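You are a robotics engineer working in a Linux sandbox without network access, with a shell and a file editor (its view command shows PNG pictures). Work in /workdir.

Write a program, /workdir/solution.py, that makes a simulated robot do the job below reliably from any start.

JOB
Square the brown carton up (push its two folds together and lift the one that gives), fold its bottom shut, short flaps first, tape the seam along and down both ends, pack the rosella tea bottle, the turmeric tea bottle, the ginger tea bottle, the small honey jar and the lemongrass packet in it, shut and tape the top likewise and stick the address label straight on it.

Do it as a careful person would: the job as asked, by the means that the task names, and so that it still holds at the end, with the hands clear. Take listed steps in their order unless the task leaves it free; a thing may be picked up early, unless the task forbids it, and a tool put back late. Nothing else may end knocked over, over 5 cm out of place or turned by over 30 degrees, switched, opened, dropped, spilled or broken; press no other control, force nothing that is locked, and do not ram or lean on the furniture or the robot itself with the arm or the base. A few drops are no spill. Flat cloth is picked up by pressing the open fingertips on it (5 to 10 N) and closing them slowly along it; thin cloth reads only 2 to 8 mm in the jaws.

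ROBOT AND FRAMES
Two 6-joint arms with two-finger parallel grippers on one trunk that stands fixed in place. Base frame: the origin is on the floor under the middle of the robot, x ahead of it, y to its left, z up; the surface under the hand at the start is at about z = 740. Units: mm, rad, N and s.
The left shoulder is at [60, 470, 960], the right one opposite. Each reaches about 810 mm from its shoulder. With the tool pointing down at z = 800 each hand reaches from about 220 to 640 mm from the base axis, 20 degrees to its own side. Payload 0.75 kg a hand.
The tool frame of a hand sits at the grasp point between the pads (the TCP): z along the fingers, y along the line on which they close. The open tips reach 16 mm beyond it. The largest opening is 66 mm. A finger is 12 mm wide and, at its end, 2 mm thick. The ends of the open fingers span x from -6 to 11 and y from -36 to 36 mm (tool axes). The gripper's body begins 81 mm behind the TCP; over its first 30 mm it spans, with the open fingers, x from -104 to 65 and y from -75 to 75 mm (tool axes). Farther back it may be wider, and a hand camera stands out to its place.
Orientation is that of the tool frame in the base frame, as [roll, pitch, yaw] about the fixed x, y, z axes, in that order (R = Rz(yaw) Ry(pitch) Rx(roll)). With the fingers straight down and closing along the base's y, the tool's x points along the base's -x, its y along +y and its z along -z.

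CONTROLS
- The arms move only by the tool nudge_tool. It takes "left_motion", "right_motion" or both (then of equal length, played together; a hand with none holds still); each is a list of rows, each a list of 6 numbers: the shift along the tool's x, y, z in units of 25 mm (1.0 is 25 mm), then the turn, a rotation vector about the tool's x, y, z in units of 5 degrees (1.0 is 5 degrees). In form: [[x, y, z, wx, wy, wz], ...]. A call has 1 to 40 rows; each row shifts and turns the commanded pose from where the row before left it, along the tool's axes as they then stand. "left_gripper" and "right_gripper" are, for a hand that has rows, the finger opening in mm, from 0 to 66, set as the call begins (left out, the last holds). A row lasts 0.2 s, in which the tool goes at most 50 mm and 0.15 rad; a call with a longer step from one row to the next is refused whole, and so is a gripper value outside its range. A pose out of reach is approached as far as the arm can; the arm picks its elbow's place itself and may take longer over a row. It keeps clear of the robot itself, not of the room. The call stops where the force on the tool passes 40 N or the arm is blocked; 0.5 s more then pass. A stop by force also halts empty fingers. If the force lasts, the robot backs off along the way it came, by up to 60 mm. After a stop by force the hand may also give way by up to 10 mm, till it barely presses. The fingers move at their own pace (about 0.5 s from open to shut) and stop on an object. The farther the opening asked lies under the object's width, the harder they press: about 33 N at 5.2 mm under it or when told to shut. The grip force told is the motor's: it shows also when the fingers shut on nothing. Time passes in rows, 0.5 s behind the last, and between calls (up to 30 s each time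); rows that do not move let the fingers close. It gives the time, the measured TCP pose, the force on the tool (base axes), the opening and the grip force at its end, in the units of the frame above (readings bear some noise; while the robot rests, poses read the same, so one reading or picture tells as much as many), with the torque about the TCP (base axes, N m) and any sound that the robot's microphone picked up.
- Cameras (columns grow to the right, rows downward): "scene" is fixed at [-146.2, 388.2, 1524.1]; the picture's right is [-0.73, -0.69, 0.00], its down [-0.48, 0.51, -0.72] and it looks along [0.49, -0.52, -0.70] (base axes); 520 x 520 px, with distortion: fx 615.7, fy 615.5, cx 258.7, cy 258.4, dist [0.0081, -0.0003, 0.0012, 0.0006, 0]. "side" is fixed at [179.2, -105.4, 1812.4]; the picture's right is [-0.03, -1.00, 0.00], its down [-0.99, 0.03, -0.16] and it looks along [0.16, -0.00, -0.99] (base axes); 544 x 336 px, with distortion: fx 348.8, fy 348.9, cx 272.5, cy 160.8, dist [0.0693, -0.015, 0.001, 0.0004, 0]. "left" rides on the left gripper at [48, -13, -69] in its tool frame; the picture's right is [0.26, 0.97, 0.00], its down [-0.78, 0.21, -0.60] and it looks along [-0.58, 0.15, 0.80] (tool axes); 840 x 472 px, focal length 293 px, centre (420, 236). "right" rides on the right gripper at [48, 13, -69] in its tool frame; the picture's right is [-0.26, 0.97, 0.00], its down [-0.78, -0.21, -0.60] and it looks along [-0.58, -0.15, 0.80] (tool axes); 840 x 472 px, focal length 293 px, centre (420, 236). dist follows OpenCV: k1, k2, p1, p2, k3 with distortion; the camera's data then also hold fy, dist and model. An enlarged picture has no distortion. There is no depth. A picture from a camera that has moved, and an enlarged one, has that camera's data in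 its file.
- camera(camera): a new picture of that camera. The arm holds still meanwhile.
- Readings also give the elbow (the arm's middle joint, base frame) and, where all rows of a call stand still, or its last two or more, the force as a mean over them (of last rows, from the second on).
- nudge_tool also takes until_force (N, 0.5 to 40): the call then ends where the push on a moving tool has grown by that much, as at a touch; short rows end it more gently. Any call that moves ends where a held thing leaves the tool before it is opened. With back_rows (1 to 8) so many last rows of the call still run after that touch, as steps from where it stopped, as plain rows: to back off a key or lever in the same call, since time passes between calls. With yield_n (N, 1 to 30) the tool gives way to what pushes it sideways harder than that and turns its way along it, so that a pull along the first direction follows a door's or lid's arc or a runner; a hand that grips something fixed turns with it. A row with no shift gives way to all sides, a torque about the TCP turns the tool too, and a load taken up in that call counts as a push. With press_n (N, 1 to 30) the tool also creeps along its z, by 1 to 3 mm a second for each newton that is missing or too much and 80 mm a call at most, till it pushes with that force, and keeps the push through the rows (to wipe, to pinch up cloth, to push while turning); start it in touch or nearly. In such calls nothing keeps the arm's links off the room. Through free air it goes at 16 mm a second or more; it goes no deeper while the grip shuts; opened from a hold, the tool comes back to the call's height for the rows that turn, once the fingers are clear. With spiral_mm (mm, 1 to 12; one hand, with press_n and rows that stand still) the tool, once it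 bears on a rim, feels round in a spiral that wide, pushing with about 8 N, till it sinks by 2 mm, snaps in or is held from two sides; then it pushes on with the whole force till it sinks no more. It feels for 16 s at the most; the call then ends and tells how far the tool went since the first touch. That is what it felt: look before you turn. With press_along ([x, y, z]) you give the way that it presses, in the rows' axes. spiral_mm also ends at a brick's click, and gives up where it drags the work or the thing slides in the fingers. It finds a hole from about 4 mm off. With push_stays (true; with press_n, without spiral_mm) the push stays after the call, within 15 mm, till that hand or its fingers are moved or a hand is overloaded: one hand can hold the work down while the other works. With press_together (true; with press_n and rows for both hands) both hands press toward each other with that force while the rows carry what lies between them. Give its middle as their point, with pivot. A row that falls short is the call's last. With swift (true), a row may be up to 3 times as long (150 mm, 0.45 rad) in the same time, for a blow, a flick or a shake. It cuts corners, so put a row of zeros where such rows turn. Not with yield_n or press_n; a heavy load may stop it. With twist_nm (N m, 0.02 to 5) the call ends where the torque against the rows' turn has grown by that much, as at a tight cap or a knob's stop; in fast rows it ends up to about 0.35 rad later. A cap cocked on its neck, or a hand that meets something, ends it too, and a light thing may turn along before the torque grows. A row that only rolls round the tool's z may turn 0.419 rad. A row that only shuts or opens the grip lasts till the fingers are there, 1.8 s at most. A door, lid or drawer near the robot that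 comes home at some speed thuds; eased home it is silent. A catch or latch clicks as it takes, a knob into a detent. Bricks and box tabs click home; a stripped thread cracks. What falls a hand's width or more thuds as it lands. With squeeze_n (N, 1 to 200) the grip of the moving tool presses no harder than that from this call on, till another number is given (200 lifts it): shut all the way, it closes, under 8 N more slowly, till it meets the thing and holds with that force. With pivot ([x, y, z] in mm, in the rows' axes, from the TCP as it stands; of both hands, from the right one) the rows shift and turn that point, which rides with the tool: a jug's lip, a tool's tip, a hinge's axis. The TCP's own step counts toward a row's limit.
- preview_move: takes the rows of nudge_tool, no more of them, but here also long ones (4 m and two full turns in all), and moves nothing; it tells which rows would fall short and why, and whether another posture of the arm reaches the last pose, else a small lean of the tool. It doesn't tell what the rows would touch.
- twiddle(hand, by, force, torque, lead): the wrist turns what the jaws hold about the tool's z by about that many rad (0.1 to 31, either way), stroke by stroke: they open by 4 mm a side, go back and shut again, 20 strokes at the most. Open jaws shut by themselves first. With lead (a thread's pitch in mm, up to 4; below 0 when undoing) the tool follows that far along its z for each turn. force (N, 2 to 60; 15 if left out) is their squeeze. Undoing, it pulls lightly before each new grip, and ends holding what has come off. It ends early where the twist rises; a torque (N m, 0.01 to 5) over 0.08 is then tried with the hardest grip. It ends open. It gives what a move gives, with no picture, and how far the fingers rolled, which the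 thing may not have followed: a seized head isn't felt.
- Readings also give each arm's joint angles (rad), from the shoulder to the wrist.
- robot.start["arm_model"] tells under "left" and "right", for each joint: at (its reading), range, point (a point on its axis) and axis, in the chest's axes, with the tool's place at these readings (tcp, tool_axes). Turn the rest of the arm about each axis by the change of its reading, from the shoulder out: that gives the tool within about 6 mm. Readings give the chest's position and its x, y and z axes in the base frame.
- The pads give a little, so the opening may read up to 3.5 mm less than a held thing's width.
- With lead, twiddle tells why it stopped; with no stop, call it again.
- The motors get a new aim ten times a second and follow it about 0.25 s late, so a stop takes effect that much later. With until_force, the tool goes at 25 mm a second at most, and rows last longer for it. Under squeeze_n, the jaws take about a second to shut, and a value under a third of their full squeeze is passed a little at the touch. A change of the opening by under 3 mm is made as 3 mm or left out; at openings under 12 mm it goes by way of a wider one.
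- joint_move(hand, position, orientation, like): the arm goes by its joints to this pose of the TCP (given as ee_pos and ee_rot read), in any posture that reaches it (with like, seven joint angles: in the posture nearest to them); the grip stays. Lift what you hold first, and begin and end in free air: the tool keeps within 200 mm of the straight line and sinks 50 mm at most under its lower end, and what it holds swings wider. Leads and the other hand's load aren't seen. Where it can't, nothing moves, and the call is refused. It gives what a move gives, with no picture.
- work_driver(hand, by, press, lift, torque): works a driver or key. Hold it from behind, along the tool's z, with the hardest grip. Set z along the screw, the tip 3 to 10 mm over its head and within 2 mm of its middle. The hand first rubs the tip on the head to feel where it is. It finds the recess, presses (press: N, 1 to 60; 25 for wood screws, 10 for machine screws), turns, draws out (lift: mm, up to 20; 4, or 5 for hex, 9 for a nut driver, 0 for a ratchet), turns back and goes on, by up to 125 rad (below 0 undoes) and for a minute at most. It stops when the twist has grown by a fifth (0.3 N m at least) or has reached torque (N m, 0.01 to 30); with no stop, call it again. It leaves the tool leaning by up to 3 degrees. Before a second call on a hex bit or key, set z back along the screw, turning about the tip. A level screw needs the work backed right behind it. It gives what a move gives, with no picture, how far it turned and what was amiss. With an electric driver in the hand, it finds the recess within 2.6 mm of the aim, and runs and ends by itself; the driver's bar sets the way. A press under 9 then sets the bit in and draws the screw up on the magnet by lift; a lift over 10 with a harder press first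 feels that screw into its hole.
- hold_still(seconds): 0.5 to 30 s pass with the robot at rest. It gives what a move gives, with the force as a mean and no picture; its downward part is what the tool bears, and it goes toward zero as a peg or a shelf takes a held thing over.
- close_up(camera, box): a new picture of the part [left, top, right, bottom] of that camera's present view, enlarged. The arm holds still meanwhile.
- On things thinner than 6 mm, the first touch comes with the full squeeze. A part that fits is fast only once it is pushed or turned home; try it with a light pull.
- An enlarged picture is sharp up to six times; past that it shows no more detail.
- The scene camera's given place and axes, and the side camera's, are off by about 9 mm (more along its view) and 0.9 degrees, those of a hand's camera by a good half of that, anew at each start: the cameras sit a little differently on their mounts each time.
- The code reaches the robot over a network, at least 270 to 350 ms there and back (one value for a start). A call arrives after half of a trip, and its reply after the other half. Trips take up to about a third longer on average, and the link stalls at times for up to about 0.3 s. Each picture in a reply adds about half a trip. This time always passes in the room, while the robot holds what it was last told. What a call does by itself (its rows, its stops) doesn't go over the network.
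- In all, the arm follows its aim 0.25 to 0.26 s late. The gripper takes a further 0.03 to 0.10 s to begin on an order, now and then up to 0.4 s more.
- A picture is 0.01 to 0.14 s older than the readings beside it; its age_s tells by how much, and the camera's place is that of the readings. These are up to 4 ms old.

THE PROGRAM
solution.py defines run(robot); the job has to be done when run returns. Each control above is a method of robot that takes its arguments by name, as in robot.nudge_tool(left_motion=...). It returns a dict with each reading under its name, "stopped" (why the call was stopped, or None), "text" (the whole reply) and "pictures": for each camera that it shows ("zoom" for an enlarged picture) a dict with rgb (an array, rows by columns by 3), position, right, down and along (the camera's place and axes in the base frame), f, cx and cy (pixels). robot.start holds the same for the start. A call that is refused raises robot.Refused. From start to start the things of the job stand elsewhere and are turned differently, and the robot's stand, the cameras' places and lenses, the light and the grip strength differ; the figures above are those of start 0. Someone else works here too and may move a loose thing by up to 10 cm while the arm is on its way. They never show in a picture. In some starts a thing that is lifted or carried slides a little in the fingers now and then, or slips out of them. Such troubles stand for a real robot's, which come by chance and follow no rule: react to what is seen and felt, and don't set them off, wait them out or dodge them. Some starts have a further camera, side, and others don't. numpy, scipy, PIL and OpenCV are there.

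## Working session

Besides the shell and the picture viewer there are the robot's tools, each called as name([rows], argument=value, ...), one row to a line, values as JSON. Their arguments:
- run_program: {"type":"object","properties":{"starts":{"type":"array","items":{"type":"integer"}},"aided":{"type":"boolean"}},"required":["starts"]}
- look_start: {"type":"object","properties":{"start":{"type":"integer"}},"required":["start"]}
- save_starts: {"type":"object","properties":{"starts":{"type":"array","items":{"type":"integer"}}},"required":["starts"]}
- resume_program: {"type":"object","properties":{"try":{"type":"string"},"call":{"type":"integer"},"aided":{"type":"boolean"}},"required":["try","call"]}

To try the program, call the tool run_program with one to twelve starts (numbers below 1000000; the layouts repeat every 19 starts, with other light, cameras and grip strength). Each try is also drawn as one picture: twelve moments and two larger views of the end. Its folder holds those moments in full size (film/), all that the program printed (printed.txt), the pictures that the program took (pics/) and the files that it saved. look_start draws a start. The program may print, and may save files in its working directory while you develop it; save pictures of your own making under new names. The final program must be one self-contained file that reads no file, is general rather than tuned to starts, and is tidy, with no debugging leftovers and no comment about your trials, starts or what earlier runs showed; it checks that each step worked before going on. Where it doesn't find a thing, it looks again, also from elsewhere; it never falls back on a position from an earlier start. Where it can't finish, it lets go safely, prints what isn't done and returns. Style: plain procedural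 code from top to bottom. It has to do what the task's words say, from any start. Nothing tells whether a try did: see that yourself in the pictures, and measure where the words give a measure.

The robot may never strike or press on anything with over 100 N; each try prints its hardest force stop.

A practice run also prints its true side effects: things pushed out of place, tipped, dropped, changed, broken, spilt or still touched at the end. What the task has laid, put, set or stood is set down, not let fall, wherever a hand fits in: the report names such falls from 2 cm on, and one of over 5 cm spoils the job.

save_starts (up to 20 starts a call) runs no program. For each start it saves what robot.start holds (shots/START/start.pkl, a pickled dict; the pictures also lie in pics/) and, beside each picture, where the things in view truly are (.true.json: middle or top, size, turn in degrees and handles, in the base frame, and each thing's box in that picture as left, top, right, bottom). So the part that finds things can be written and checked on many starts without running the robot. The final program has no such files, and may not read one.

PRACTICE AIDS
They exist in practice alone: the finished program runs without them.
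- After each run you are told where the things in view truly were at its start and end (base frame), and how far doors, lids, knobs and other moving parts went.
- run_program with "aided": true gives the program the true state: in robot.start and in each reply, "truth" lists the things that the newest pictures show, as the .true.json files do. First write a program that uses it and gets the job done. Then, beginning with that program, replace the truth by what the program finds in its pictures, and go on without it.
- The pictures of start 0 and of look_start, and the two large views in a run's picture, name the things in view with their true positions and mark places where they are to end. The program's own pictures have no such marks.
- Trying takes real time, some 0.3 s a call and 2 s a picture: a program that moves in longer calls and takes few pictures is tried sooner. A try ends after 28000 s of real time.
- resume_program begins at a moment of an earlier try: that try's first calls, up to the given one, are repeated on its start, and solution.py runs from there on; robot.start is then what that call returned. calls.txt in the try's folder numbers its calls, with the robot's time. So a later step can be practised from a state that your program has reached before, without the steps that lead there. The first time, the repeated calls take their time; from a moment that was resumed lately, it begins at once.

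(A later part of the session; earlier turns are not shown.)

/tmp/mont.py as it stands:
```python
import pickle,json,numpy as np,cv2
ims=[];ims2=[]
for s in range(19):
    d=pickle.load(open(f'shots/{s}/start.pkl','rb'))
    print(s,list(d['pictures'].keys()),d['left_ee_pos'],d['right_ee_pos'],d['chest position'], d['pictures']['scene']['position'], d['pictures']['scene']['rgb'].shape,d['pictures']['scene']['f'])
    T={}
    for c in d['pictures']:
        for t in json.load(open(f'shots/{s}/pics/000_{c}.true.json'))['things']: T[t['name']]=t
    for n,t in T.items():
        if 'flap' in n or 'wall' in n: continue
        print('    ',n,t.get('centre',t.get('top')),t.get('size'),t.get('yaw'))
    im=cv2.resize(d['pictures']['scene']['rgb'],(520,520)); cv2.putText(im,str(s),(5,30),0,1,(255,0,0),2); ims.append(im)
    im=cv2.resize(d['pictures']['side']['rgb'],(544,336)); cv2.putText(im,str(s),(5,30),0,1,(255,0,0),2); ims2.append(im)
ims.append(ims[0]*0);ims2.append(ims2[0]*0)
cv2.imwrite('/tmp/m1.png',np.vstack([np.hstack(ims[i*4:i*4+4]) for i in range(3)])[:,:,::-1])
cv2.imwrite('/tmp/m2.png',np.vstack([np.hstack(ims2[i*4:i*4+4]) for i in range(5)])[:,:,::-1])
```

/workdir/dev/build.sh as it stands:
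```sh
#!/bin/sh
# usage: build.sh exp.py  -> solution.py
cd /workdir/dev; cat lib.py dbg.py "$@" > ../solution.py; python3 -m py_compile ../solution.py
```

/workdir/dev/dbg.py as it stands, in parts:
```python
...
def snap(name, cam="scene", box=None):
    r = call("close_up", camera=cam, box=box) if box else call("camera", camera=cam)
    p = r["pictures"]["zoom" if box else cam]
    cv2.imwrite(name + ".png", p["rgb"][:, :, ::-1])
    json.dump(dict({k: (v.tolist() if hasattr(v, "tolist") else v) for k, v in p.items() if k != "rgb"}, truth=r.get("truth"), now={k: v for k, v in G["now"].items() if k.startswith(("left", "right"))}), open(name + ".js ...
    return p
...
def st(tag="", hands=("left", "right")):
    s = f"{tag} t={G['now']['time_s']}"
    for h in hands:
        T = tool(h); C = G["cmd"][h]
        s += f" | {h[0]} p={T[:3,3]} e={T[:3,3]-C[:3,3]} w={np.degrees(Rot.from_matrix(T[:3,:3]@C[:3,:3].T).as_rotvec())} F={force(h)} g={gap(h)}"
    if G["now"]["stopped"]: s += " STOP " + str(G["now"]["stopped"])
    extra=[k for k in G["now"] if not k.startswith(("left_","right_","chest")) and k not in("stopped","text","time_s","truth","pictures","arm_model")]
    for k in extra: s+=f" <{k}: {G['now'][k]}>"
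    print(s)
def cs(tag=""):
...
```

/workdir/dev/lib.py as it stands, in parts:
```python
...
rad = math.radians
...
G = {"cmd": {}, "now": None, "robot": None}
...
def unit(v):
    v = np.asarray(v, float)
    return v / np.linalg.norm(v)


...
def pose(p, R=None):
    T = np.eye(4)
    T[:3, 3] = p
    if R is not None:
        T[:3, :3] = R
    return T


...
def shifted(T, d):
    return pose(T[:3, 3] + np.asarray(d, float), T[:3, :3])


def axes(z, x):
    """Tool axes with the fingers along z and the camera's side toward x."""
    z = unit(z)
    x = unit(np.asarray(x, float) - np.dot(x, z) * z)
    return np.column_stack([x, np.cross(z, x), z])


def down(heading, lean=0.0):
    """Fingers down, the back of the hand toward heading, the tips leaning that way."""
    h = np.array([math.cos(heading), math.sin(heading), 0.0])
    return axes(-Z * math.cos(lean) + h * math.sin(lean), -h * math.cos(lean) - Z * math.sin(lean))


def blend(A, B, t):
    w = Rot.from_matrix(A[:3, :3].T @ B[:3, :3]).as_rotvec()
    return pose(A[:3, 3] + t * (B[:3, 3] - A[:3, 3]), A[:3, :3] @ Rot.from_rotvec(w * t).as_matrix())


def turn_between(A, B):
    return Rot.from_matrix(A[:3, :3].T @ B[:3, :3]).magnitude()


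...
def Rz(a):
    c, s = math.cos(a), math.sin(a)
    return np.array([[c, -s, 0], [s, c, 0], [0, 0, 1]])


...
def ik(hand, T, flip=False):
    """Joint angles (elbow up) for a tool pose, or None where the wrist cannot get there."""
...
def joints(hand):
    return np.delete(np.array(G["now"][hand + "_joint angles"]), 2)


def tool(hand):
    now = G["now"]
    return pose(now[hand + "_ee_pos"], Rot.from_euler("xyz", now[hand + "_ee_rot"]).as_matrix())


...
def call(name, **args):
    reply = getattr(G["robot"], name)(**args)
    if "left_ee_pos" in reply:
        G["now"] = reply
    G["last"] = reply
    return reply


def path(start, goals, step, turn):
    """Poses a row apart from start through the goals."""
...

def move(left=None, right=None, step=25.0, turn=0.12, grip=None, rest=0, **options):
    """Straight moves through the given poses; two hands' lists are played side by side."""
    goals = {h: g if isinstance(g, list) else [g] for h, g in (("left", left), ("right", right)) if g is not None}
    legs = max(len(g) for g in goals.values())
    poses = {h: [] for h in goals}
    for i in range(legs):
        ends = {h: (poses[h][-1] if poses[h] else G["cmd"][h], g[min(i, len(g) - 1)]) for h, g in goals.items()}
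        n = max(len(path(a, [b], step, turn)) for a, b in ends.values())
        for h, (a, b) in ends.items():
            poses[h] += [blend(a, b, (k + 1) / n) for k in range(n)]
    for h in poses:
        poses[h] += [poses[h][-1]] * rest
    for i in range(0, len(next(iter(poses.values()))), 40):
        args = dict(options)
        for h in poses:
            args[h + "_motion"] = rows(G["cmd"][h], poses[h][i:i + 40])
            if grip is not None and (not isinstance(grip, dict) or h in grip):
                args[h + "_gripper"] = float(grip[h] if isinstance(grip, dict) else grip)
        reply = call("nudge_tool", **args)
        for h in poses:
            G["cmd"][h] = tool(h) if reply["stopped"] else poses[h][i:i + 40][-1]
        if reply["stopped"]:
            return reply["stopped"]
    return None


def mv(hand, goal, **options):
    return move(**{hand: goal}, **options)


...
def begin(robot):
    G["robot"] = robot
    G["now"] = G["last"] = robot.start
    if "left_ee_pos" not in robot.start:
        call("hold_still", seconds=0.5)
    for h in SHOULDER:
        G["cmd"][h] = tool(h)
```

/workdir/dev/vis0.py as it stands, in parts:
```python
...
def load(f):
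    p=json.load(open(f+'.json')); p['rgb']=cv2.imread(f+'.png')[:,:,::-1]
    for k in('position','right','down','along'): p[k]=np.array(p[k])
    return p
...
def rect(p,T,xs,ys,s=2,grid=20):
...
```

View /tmp/a.png

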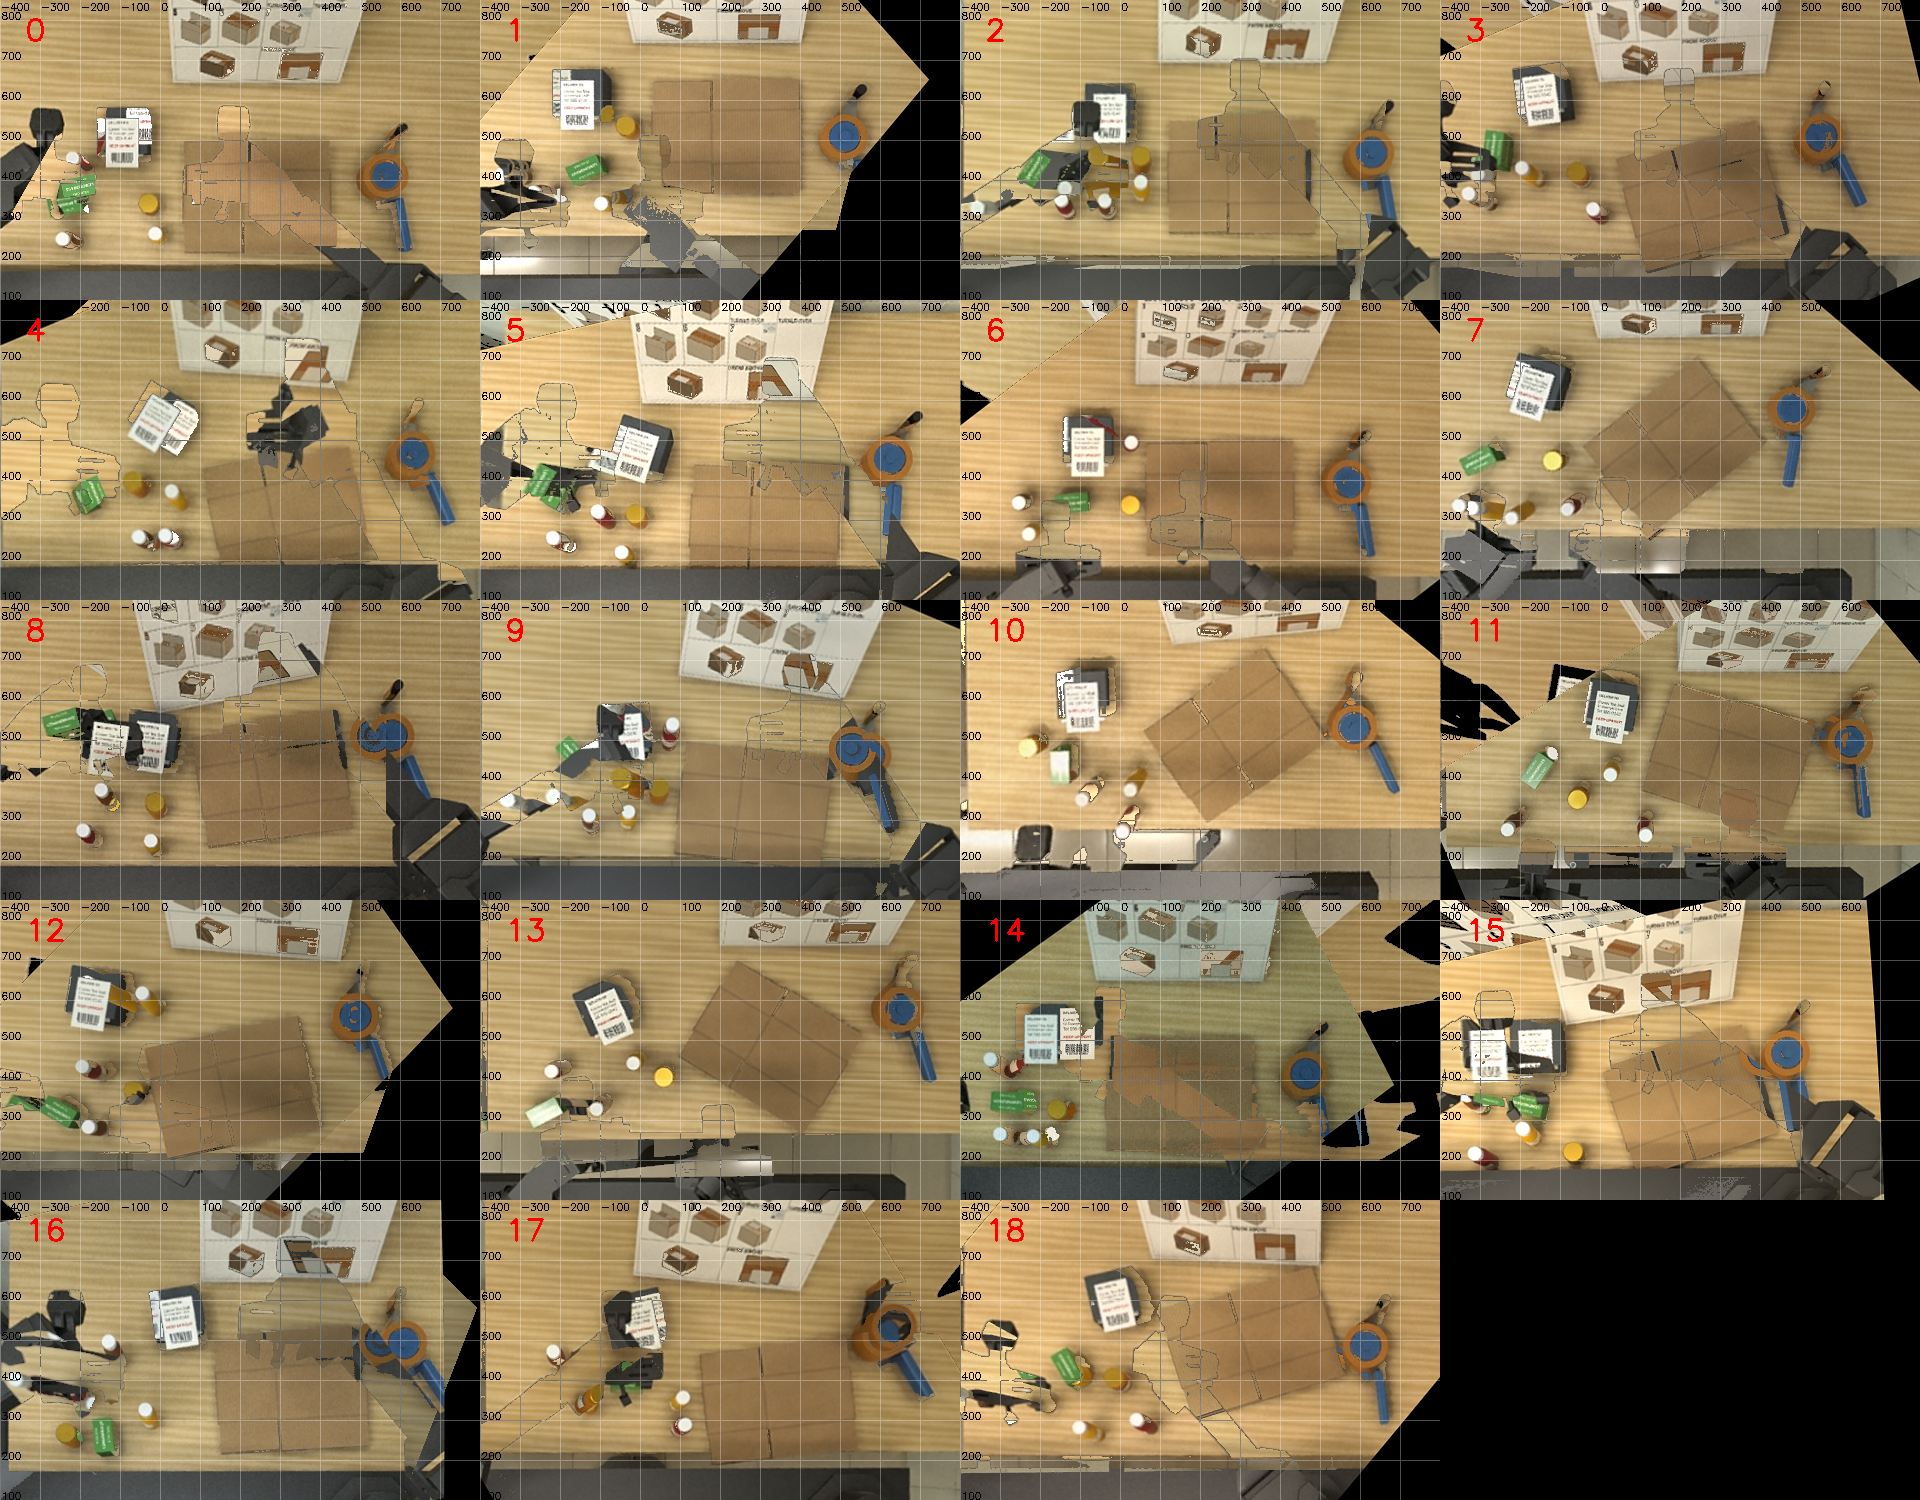

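```bash
cd /workdir/dev && cat > e2.py <<'E'
def fine(hand,T,n=2,**o):
    for i in range(n):
        e=T[:3,3]-tool(hand)[:3,3]
        if np.linalg.norm(e)<1.5: break
        mv(hand,shifted(G['cmd'][hand],e),**o)
def run(robot):
    begin(robot)
    RL=down(rad(-90),rad(20)); RR=down(rad(90),rad(10))
    move(left=pose([363,75,900],RL),right=pose([363,-365,900],RR),grip=50)
    move(left=pose([363,70,780],RL),right=pose([363,-365,780],RR)); st('pre')
    snap('a0')
    for h in('left','right'):
        mv(h,shifted(G['cmd'][h],[0,0,-40]),step=4,until_force=4); st('touch',[h])
    move(left=shifted(G['cmd']['left'],[0,0,3]),right=shifted(G['cmd']['right'],[0,0,4])); st('up')
    mv('left',shifted(G['cmd']['left'],[0,-25,0]),step=4); st('lin',['left']); cs()
    mv('right',shifted(G['cmd']['right'],[0,40,0]),step=4,until_force=8); st('rin'); cs()
    snap('a1')
    P0=G['cmd']['right'][:3,3].copy()
    for a in (10,20,40,60,80,90,100,110):
        T=pose(P0+[0,6+150*(1-math.cos(rad(a))),150*math.sin(rad(a))-min(a,30)*.7],RR)
        mv('right',T,step=6); st(f'a{a}'); cs()
        if a in(20,60,110): snap(f'b{a:03d}')
    mv('right',shifted(G['cmd']['right'],[0,-120,0]),step=10); cs('released')
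    call('hold_still',seconds=5); cs('later'); snap('c'); snap('d','side')
E
./build.sh e2.py
```

```text
(no output)
```

run_program(starts=[14], aided=true)

```text
start 14: the program ran to its end; ended at 47 s after 24 calls; force stops 0; side effects: order carton left is still touched; picture: runs/006_start14/film.png
truly, at the start (base frame, mm): brown carton middle [363.0, -75.0, 742.0], turned -90.0 degrees; rosella tea bottle middle [421.0, 278.0, 795.0], turned 113.0 degrees; brown carton inside top [303.0, -75.0, 818.0], turned -90.0 degrees; turmeric tea bottle middle [247.0, 180.0, 795.0], turned -92.0 degrees; ginger tea bottle middle [251.0, 255.0, 795.0], turned -106.0 degrees; small honey jar middle [316.0, 140.0, 772.0], turned 88.0 degrees; lemongrass packet middle [334.0, 259.0, 770.0], turned 87.0 degrees; address label middle [478.0, 175.0, 815.0], turned -90.0 degrees; brown carton left wall middle [363.0, -40.0, 748.0], turned to 2.0 degrees (shut 90.0, open 0.0); brown carton left bottom flap middle [263.0, -40.0, 748.0], turned to 0.0 degrees (shut 90.0, open 0.0); brown carton front bottom flap middle [259.0, -75.0, 742.0], turned to 0.0 degrees (shut 90.0, open 0.0); brown carton left top flap middle [463.0, -40.0, 748.0], turned to 0.0 degrees (shut 90.0, open 0.0); brown carton front top flap middle [467.0, -75.0, 742.0], turned to 0.0 degrees (shut 90.0, open 0.0); brown carton back wall middle [363.0, -225.0, 751.0], turned to 178.0 degrees (shut 90.0, open 0.0); brown carton back bottom flap middle [259.0, -225.0, 751.0], turned to 0.0 degrees (shut 90.0, open 0.0); brown carton back top flap middle [467.0, -225.0, 751.0], turned to 0.0 degrees (shut 90.0, open 0.0)
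truly, at the end (base frame, mm): brown carton middle [365.0, -56.0, 742.0], turned -92.0 degrees; rosella tea bottle middle [421.0, 278.0, 795.0], turned 113.0 degrees; brown carton inside top [305.0, -54.0, 818.0], turned -92.0 degrees; turmeric tea bottle middle [247.0, 180.0, 795.0], turned -92.0 degrees; ginger tea bottle middle [251.0, 255.0, 795.0], turned -106.0 degrees; small honey jar middle [316.0, 140.0, 772.0], turned 88.0 degrees; lemongrass packet middle [334.0, 259.0, 770.0], turned 87.0 degrees; address label middle [478.0, 175.0, 815.0], turned -90.0 degrees; brown carton left wall middle [366.0, -21.0, 748.0], turned to 2.0 degrees (shut 90.0, open 0.0); brown carton left top flap middle [466.0, -24.0, 748.0], turned to 0.0 degrees (shut 90.0, open 0.0); brown carton back wall middle [360.0, -206.0, 751.0], turned to 178.0 degrees (shut 90.0, open 0.0); brown carton left bottom flap middle [266.0, -18.0, 748.0], turned to 0.0 degrees (shut 90.0, open 0.0); brown carton front top flap middle [469.0, -59.0, 742.0], turned to 0.0 degrees (shut 90.0, open 0.0); brown carton front bottom flap middle [261.0, -53.0, 742.0], turned to 0.0 degrees (shut 90.0, open 0.0); brown carton back top flap middle [464.0, -209.0, 751.0], turned to 0.0 degrees (shut 90.0, open 0.0); brown carton back bottom flap middle [257.0, -203.0, 751.0], turned to 0.0 degrees (shut 90.0, open 0.0)
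truly, parts that move: brown carton left wall turns from 90 (shut) to 0 (open) degrees: 2 at the start, 2 to 2 on the way, 2 at the end; brown carton left bottom flap turns from 90 (shut) to 0 (open) degrees: 0 at the start, 0 to 0 on the way, 0 at the end; brown carton front bottom flap turns from 90 (shut) to 0 (open) degrees: 0 at the start, 0 to 0 on the way, 0 at the end; brown carton left top flap turns from 90 (shut) to 0 (open) degrees: 0 at the start, 0 to 0 on the way, 0 at the end; brown carton front top flap turns from 90 (shut) to 0 (open) degrees: 0 at the start, 0 to 0 on the way, 0 at the end; brown carton back wall turns from 90 (shut) to 0 (open) degrees: 178 at the start, 178 to 178 on the way, 178 at the end; brown carton back bottom flap turns from 90 (shut) to 0 (open) degrees: 0 at the start, 0 to 0 on the way, 0 at the end; brown carton back top flap turns from 90 (shut) to 0 (open) degrees: 0 at the start, 0 to 0 on the way, 0 at the end
0.2  0.2] F=[-5.6  6.2  3.1] g=50.0 | r p=[ 364.  -308.8  793.1] e=[-4.7 -3.  -6.7] w=[-0.6  1.1  0.1] F=[ 0.2 -0.3 -5.1] g=50.0 <right joints allow a turn about the tool's z of: [4.363, -1.571]>
 C=[365.0, -56.0, 742.0] yaw=-92.0 tilt=0 bb=0 bt=0 bw=178 fb=0 ft=0 lb=0 lt=0 lw=2
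a40 t=24.7 | l p=[365.9  45.8 759.8] e=[1.6 1.3 3. ] w=[-0.1 -0.2  0.2] F=[-5.8  6.9  2.5] g=50.0 | r p=[ 364.3 -282.9  830.4] e=[-4.4 -3.2 -7.5] w=[-0.8  1.   0.2] F=[ 0.5 -1.1 -5.7] g=50.0 <right joints allow a turn about the tool's z of: [4.189, -1.745]>
 C=[365.0, -56.0, 742.0] yaw=-92.0 tilt=0 bb=0 bt=0 bw=178 fb=0 ft=0 lb=0 lt=0 lw=2
a60 t=27.4 | l p=[365.9  45.8 759.8] e=[1.6 1.3 3. ] w=[-0.1 -0.2  0.2] F=[-5.3  7.7  2.8] g=50.0 | r p=[ 365.  -244.   862.4] e=[-3.7 -4.2 -9. ] w=[-1.   1.   0.3] F=[ 0.6 -0.2 -4.8] g=50.0 <right joints allow a turn about the tool's z of: [4.189, -1.92]>
 C=[365.0, -56.0, 742.0] yaw=-92.0 tilt=0 bb=0 bt=0 bw=178 fb=0 ft=0 lb=0 lt=0 lw=2
a80 t=30.5 | l p=[365.9  45.8 759.8] e=[1.6 1.3 3. ] w=[-0.1 -0.2  0.2] F=[-5.8  6.7  2.8] g=50.0 | r p=[ 367.  -195.5  886.1] e=[-1.7 -4.7 -3.1] w=[-0.5 -0.   0.2] F=[-5.2 -3.3 -0.9] g=50.0 <right joints allow a turn about the tool's z of: [4.014, -1.92]>
 C=[365.0, -56.0, 742.0] yaw=-92.0 tilt=0 bb=0 bt=0 bw=178 fb=0 ft=0 lb=0 lt=0 lw=2
a90 t=32.4 | l p=[365.9  45.8 759.8] e=[1.6 1.3 3. ] w=[-0.1 -0.2  0.2] F=[-5.6  5.7  3.1] g=50.0 | r p=[ 366.9 -168.4  889.6] e=[-1.8 -3.6 -1.9] w=[-0.5 -0.   0.3] F=[-5.1 -4.5  0.2] g=50.0 <right joints allow a turn about the tool's z of: [3.84, -2.094]>
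 C=[365.0, -56.0, 742.0] yaw=-92.0 tilt=0 bb=0 bt=0 bw=178 fb=0 ft=0 lb=0 lt=0 lw=2
a100 t=34.3 | l p=[365.9  45.8 759.8] e=[1.6 1.3 3. ] w=[-0.1 -0.2  0.2] F=[-5.8  6.2  2.6] g=50.0 | r p=[ 366.3 -142.   885.7] e=[-2.4 -3.2 -3.5] w=[-0.6  0.1  0.2] F=[-4.7 -4.6  0.2] g=50.0 <right joints allow a turn about the tool's z of: [3.84, -2.094]>
 C=[365.0, -56.0, 742.0] yaw=-92.0 tilt=0 bt=0 bw=178 fb=0 ft=0 lb=0 lt=0 lw=2
a110 t=36.2 | l p=[365.9  45.8 759.8] e=[1.6 1.3 3. ] w=[-0.1 -0.2  0.2] F=[-5.3  7.1  2.5] g=50.0 | r p=[ 366.6 -117.3  878.8] e=[-2.1 -3.8 -3.7] w=[-0.6 -0.   0.2] F=[-4.3 -5.5 -0.6] g=50.0 <right joints allow a turn about the tool's z of: [3.84, -2.094]>
 C=[365.0, -56.0, 742.0] yaw=-92.0 tilt=0 bt=0 bw=178 fb=0 ft=0 lb=0 lt=0 lw=2
released C=[365.0, -56.0, 742.0] yaw=-92.0 tilt=0 bb=0 bt=0 bw=178 fb=0 ft=0 lb=0 lt=0 lw=2
later C=[365.0, -56.0, 742.0] yaw=-92.0 tilt=0 bb=0 bt=0 bw=178 fb=0 ft=0 lb=0 lt=0 lw=2
```

```bash
cd /workdir/dev; head -12 ../runs/006*/printed.txt | sed 's/<right joints.*>//; s/<left joints.*>//'; ./mont.py -c 3 -w 520 a0 a1 b020
```

```text
pre t=5.3 | l p=[364.8  69.  785.4] e=[ 1.8 -1.   5.4] w=[-0.1 -0.2  0.1] F=[ 1.4 -1.2  2.6] g=50.0 | r p=[ 366.3 -361.3  783.1] e=[3.3 3.7 3.1] w=[ 0.8 -0.7 -0.1] F=[ 0.7 -0.3  2.5] g=50.0  
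touch t=8.7 | l p=[364.3  69.5 753.8] e=[0. 0. 0.] w=[0. 0. 0.] F=[-0.3  0.7  3.2] g=49.7 STOP stopped in row 9 (left hand): the force on the tool changed by as much as was asked; the commanded pose now lies on the row's line, as far along as the tool got 
touch t=11.4 | r p=[ 368.7 -360.8  758.5] e=[0. 0. 0.] w=[0. 0. 0.] F=[-0.8  0.8  0.7] g=49.8 STOP stopped in row 9 (right hand): the force on the tool changed by as much as was asked; the commanded pose now lies on the row's line, as far along as the tool got 
up t=12.4 | l p=[364.   69.7 753.9] e=[-0.3  0.2 -2.9] w=[ 0.1 -0.1 -0.1] F=[ 0.4 -1.4 -1.5] g=50.0 | r p=[ 367.2 -361.   758.1] e=[-1.5 -0.2 -4.4] w=[-0.2  0.4  0.4] F=[ 4.7  0.7 -3.9] g=50.0  
lin t=14.7 | l p=[365.3  45.7 759.5] e=[1.  1.2 2.7] w=[-0.2 -0.2  0.1] F=[-6.1  6.8  1.6] g=50.0 
 C=[363.0, -75.0, 742.0] yaw=-90.0 tilt=0 bt=0 bw=178 fb=0 ft=0 lb=0 lt=0 lw=2
rin t=17.8 | l p=[365.5  45.5 759.5] e=[1.2 1.  2.7] w=[-0.2 -0.2  0.1] F=[-5.4  7.3  1.7] g=50.0 | r p=[ 367.1 -323.9  762.8] e=[-1.6 -3.1  0.3] w=[-0.3  0.1  0.3] F=[-4.4 -2.9  2.6] g=50.0 
 C=[366.0, -57.0, 742.0] yaw=-91.0 tilt=0 bt=0 bw=178 fb=0 ft=0 lb=0 lt=0 lw=2
a10 t=20.1 | l p=[365.9  45.9 759.8] e=[1.6 1.4 3. ] w=[-0.1 -0.2  0.2] F=[-5.9  7.7  2.6] g=50.0 | r p=[ 363.5 -316.7  775.7] e=[-5.2 -4.2 -5.8] w=[-0.6  1.1  0.1] F=[-0.4 -0.6 -5.1] g=50.0 
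 C=[365.0, -56.0, 742.0] yaw=-92.0 tilt=0 bt=0 bw=178 fb=0 ft=0 lb=0 lt=0 lw=2
a20 t=21.7 | l p=[365.9  45.8 759.8] e=[1.6 1.3 3. ] w=[-0.1 -0.2  0.2] F=[-5.6  6.2  3.1] g=50.0 | r p=[ 364.  -308.8  793.1] e=[-4.7 -3.  -6.7] w=[-0.6  1.1  0.1] F=[ 0.2 -0.3 -5.1] g=50.0 
 C=[365.0, -56.0, 742.0] yaw=-92.0 tilt=0 bb=0 bt=0 bw=178 fb=0 ft=0 lb=0 lt=0 lw=2
/workdir/runs/006_start14 3
```

View /tmp/a.png

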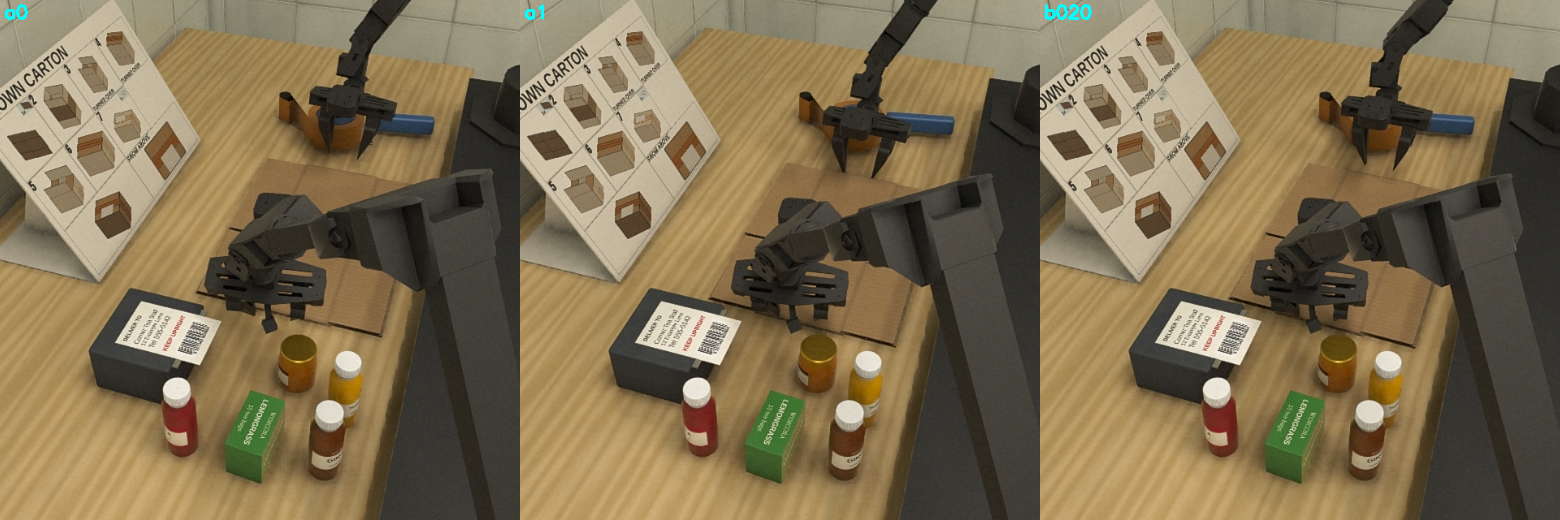

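```bash
cd /workdir/dev && python3 - <<'E'
s=open('lib.py').read()
s=s.replace('''            G["cmd"][h] = tool(h) if reply["stopped"] else poses[h][i:i + 40][-1]
''','''            sent = [G["cmd"][h]] + poses[h][i:i + 40]
            G["cmd"][h] = nearest_on(sent, tool(h)) if reply["stopped"] else sent[-1]
''')
s=s.replace('''def move(left''','''def nearest_on(poses, T):
    """The pose on a path that lies nearest to T."""
    fine = [blend(a, b, t) for a, b in zip(poses, poses[1:]) for t in np.linspace(0, 1, 11)]
    return min(fine, key=lambda P: np.linalg.norm(P[:3, 3] - T[:3, 3]) + 100 * turn_between(P, T))


def move(left''')
open('lib.py','w').write(s)
s=open('dbg.py').read()
s=s.replace('k.startswith(("left_","right_","chest"))','k.startswith(("left_","right_","chest","left joints","right joints"))').replace('str(G["now"]["stopped"])','str(G["now"]["stopped"])[:150].replace("the force on the tool changed by as much as was asked; the commanded pose now lies on the row\'s line, as far along as the tool got","touch")')
open('dbg.py','w').write(s)
E
cat > e2.py <<'E'
def run(robot):
    begin(robot)
    cam=robot.start['pictures']['scene']
    P=np.array([400,-50,960.])
    d=unit(P-cam['position'])
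    for n,xx,g in(('hx',np.cross(Z,d),66),('hy',d,66),('hz',d,0)):
        R=axes(-Z+d*(d@Z),xx)
        if ik('right',pose(P,R)) is None or abs(ik('right',pose(P,R))[5])>3: R=R@Rz(math.pi)
        move(right=pose(P,R),left=pose([273,325,1137],down(0)),grip=g); 
        c=P-R[:,2]*90-cam['position']; u=cam['cx']+cam['f']*(c@cam['right'])/(c@cam['along']); v=cam['cy']+cam['f']*(c@cam['down'])/(c@cam['along'])
        snap(n,'scene',[max(0,int(u-130)),max(0,int(v-130)),min(520,int(u+130)),min(520,int(v+130))])
    RL=down(rad(-90),rad(20)); RR=down(rad(90),rad(15))
    move(left=pose([363,75,900],RL),right=pose([363,-365,900],RR),grip=50)
    move(left=pose([363,62,780],RL),right=pose([363,-365,780],RR)); st('pre')
    for h in('left','right'):
        mv(h,shifted(G['cmd'][h],[0,0,-40]),step=4,until_force=4); st('touch',[h])
    move(left=shifted(G['cmd']['left'],[0,0,-12]),right=shifted(G['cmd']['right'],[0,0,-5])); st('dn')
    mv('right',shifted(G['cmd']['right'],[0,70,0]),step=4,until_force=14); st('rin'); cs()
    snap('a1')
    P0=G['cmd']['right'][:3,3].copy()
    for a in (5,10,20,40,60,80,90,100,110):
        T=pose(P0+[0,10+150*(1-math.cos(rad(a))),150*math.sin(rad(a))-min(a,30)*.5],RR)
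        mv('right',T,step=6); st(f'a{a}'); cs()
        if a in(20,60,110): snap(f'b{a:03d}')
    mv('right',shifted(G['cmd']['right'],[0,-120,0]),step=10); cs('released')
    call('hold_still',seconds=5); cs('later'); snap('c'); snap('d','side')
E
./build.sh e2.py
```

```text
(no output)
```

run_program(starts=[14], aided=true)

```text
start 14: the program ran to its end; ended at 51 s after 29 calls; force stops 0; side effects: none; picture: runs/007_start14/film.png
truly, at the start (base frame, mm): brown carton middle [363.0, -75.0, 742.0], turned -90.0 degrees; rosella tea bottle middle [421.0, 278.0, 795.0], turned 113.0 degrees; brown carton inside top [303.0, -75.0, 818.0], turned -90.0 degrees; turmeric tea bottle middle [247.0, 180.0, 795.0], turned -92.0 degrees; ginger tea bottle middle [251.0, 255.0, 795.0], turned -106.0 degrees; small honey jar middle [316.0, 140.0, 772.0], turned 88.0 degrees; lemongrass packet middle [334.0, 259.0, 770.0], turned 87.0 degrees; address label middle [478.0, 175.0, 815.0], turned -90.0 degrees; brown carton left wall middle [363.0, -40.0, 748.0], turned to 2.0 degrees (shut 90.0, open 0.0); brown carton left bottom flap middle [263.0, -40.0, 748.0], turned to 0.0 degrees (shut 90.0, open 0.0); brown carton front bottom flap middle [259.0, -75.0, 742.0], turned to 0.0 degrees (shut 90.0, open 0.0); brown carton left top flap middle [463.0, -40.0, 748.0], turned to 0.0 degrees (shut 90.0, open 0.0); brown carton front top flap middle [467.0, -75.0, 742.0], turned to 0.0 degrees (shut 90.0, open 0.0); brown carton back wall middle [363.0, -225.0, 751.0], turned to 178.0 degrees (shut 90.0, open 0.0); brown carton back bottom flap middle [259.0, -225.0, 751.0], turned to 0.0 degrees (shut 90.0, open 0.0); brown carton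 back top flap middle [467.0, -225.0, 751.0], turned to 0.0 degrees (shut 90.0, open 0.0)
truly, at the end (base frame, mm): brown carton middle [363.0, -75.0, 742.0], turned -90.0 degrees; rosella tea bottle middle [421.0, 278.0, 795.0], turned 113.0 degrees; brown carton inside top [303.0, -75.0, 818.0], turned -90.0 degrees; turmeric tea bottle middle [247.0, 180.0, 795.0], turned -92.0 degrees; ginger tea bottle middle [251.0, 255.0, 795.0], turned -106.0 degrees; small honey jar middle [316.0, 140.0, 772.0], turned 88.0 degrees; lemongrass packet middle [334.0, 259.0, 770.0], turned 87.0 degrees; address label middle [478.0, 175.0, 815.0], turned -90.0 degrees; brown carton left wall middle [363.0, -40.0, 748.0], turned to 2.0 degrees (shut 90.0, open 0.0); brown carton front bottom flap middle [259.0, -75.0, 742.0], turned to 0.0 degrees (shut 90.0, open 0.0); brown carton left bottom flap middle [263.0, -40.0, 748.0], turned to 0.0 degrees (shut 90.0, open 0.0); brown carton back wall middle [363.0, -225.0, 751.0], turned to 178.0 degrees (shut 90.0, open 0.0); brown carton back bottom flap middle [259.0, -225.0, 751.0], turned to 0.0 degrees (shut 90.0, open 0.0); brown carton left top flap middle [463.0, -40.0, 748.0], turned to 0.0 degrees (shut 90.0, open 0.0); brown carton front top flap middle [467.0, -75.0, 742.0], turned to 0.0 degrees (shut 90.0, open 0.0); brown carton back top flap middle [467.0, -225.0, 751.0], turned to 0.0 degrees (shut 90.0, open 0.0)
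truly, parts that move: brown carton left wall turns from 90 (shut) to 0 (open) degrees: 2 at the start, 2 to 2 on the way, 2 at the end; brown carton left bottom flap turns from 90 (shut) to 0 (open) degrees: 0 at the start, 0 to 0 on the way, 0 at the end; brown carton front bottom flap turns from 90 (shut) to 0 (open) degrees: 0 at the start, 0 to 0 on the way, 0 at the end; brown carton left top flap turns from 90 (shut) to 0 (open) degrees: 0 at the start, 0 to 0 on the way, 0 at the end; brown carton front top flap turns from 90 (shut) to 0 (open) degrees: 0 at the start, 0 to 0 on the way, 0 at the end; brown carton back wall turns from 90 (shut) to 0 (open) degrees: 178 at the start, 178 to 178 on the way, 178 at the end; brown carton back bottom flap turns from 90 (shut) to 0 (open) degrees: 0 at the start, 0 to 0 on the way, 0 at the end; brown carton back top flap turns from 90 (shut) to 0 (open) degrees: 0 at the start, 0 to 0 on the way, 0 at the end
=0 lt=0 lw=2
a10 t=24.3 | l p=[250.4 285.  964.4] e=[-112.6  223.   236.4] w=[13.3 13.8 77.2] F=[-0.9  1.2 -1.3] g=50.2 | r p=[394.3  -7.3 867.2] e=[ 31.3 275.4 111.2] w=[ 24.5 -39.8 116.4] F=[ 8.9  9.5 -3. ] g=49.9
 C=[363.0, -75.0, 742.0] yaw=-90.0 tilt=0 bt=0 bw=178 fb=0 ft=0 lb=0 lt=0 lw=2
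a20 t=26.0 | l p=[250.4 285.  964.4] e=[-112.6  223.   236.4] w=[13.3 13.8 77.2] F=[-0.5  0.8 -0.3] g=50.2 | r p=[388.1 -22.5 881.1] e=[ 25.1 253.5 104.8] w=[ 24.7 -39.7 116.5] F=[ 8.9  8.5 -3.5] g=49.9
 C=[363.0, -75.0, 742.0] yaw=-90.0 tilt=0 bt=0 bw=178 fb=0 ft=0 lb=0 lt=0 lw=2
a40 t=28.9 | l p=[250.4 285.  964.4] e=[-112.6  223.   236.4] w=[13.3 13.8 77.2] F=[-0.3  1.  -1.4] g=50.2 | r p=[367.5 -57.4 906.1] e=[  4.5 192.5  89.7] w=[ 24.6 -40.  116.5] F=[ 8.3  6.2 -2.4] g=49.9
 C=[363.0, -75.0, 742.0] yaw=-90.0 tilt=0 bb=0 bt=0 bw=178 fb=0 ft=0 lb=0 lt=0 lw=2
a60 t=31.6 | l p=[250.4 285.  964.4] e=[-112.6  223.   236.4] w=[13.3 13.8 77.2] F=[-0.6  0.3 -0.5] g=50.2 | r p=[334.5 -96.7 921.8] e=[-28.5 113.3  71.9] w=[ 24.8 -40.2 116.4] F=[ 6.8  6.3 -0.7] g=49.9
 C=[363.0, -75.0, 742.0] yaw=-90.0 tilt=0 bb=0 bt=0 bw=178 fb=0 ft=0 lb=0 lt=0 lw=2
a80 t=34.8 | l p=[250.4 285.  964.4] e=[-112.6  223.   236.4] w=[13.3 13.8 77.2] F=[-0.7  0.9 -1.6] g=50.2 | r p=[ 294.7 -128.7  921.5] e=[-68.3  32.3  53.8] w=[ 24.6 -40.4 116.2] F=[ 5.8  5.2 -1.3] g=49.9
 C=[363.0, -75.0, 742.0] yaw=-90.0 tilt=0 bb=0 bt=0 bw=178 fb=0 ft=0 lb=0 lt=0 lw=2
a90 t=36.7 | l p=[250.4 285.  964.4] e=[-112.6  223.   236.4] w=[13.3 13.8 77.2] F=[-1.5  1.5 -1.5] g=50.2 | r p=[ 273.6 -141.6  915.4] e=[-89.4  -6.6  45.4] w=[ 24.5 -40.6 116.2] F=[ 6.6  4.6 -1.6] g=49.9
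 C=[363.0, -75.0, 742.0] yaw=-90.0 tilt=0 bb=0 bt=0 bw=178 fb=0 ft=0 lb=0 lt=0 lw=2
a100 t=38.5 | l p=[250.4 285.  964.4] e=[-112.6  223.   236.4] w=[13.3 13.8 77.2] F=[-0.7  1.3 -0.4] g=50.2 | r p=[ 251.  -149.7  906.8] e=[-112.   -40.7   39.1] w=[ 24.4 -40.8 116.2] F=[ 5.5  5.4 -1.2] g=49.9
 C=[363.0, -75.0, 742.0] yaw=-90.0 tilt=0 bb=0 bt=0 bw=178 fb=0 ft=0 lb=0 lt=0 lw=2
a110 t=40.3 | l p=[250.4 285.  964.4] e=[-112.6  223.   236.4] w=[13.3 13.8 77.2] F=[-0.5  1.  -1.3] g=50.2 | r p=[ 229.4 -155.7  892.3] e=[-133.6  -72.    31.3] w=[ 24.4 -40.8 116.2] F=[ 5.4  3.6 -2.4] g=49.9
 C=[363.0, -75.0, 742.0] yaw=-90.0 tilt=0 bb=0 bt=0 bw=178 fb=0 ft=0 lb=0 lt=0 lw=2
released C=[363.0, -75.0, 742.0] yaw=-90.0 tilt=0 bb=0 bt=0 bw=178 fb=0 ft=0 lb=0 lt=0 lw=2
later C=[363.0, -75.0, 742.0] yaw=-90.0 tilt=0 bb=0 bt=0 bw=178 fb=0 ft=0 lb=0 lt=0 lw=2
```

```bash
cd /workdir/dev; head -3 ../runs/007*/printed.txt; cat ../runs/007*/calls.txt | head -12; cat > /tmp/t.py <<'E'
import sys; sys.path.insert(0,'/workdir/dev')
from vis0 import *
d='/workdir/runs/007_start14/'
ims=[]
for n in('hx','hy','hz'):
    p=load(d+n); G['now']=p['now']; T=tool('right'); print(joints('right'))
    R=T[:3,:3]
    u=R[:,0] if n=='hx' else R[:,1]
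    ims.append(rect(p,pose(T[:3,3],np.column_stack([u,-R[:,2],np.cross(u,-R[:,2])])),(-130,130),(-40,230),2.4,20))
cv2.imwrite('/tmp/a.png',np.hstack(ims)[:,:,::-1])
E
python3 /tmp/t.py
```

```text
pre t=12.3 | l p=[ 266.5  284.7 1012.6] e=[-96.5 222.7 232.6] w=[13.8 13.8 77.3] F=[ 4.3 -4.5  2.3] g=50.2 | r p=[411.7  -9.1 912.1] e=[ 48.7 355.9 132.1] w=[ 23.4 -41.3 116.6] F=[-6.8 -7.4  0.3] g=49.9 <right hand out of reach, approached as far as the arm can: row 4 (row 4: joint 6 at its end (1 is at the shoulder); short by 24.0 mm and 0.017 rad)>
touch t=15.2 | l p=[253.8 284.8 974.7] e=[-109.2  222.8  234.7] w=[13.5 13.8 77.2] F=[ 3.9 -3.   2.7] g=50.2
touch t=18.1 | r p=[412.6  14.2 880.5] e=[ 49.6 379.2 140.5] w=[ 24.1 -42.  116.6] F=[-6.5 -6.8  1.7] g=49.9
1 5.1 s nudge_tool
2 5.5 s close_up
3 6.8 s nudge_tool
4 7.2 s close_up
5 8.8 s nudge_tool
6 9.2 s close_up
7 10.6 s nudge_tool
8 12.3 s nudge_tool
9 15.2 s nudge_tool
10 18.1 s nudge_tool
11 19.2 s nudge_tool
12 21.0 s nudge_tool
[0.707 0.56  1.201 0.567 1.297 3.053]
[0.703 0.555 1.215 0.576 1.29  3.053]
[0.703 0.555 1.215 0.576 1.29  3.058]
```

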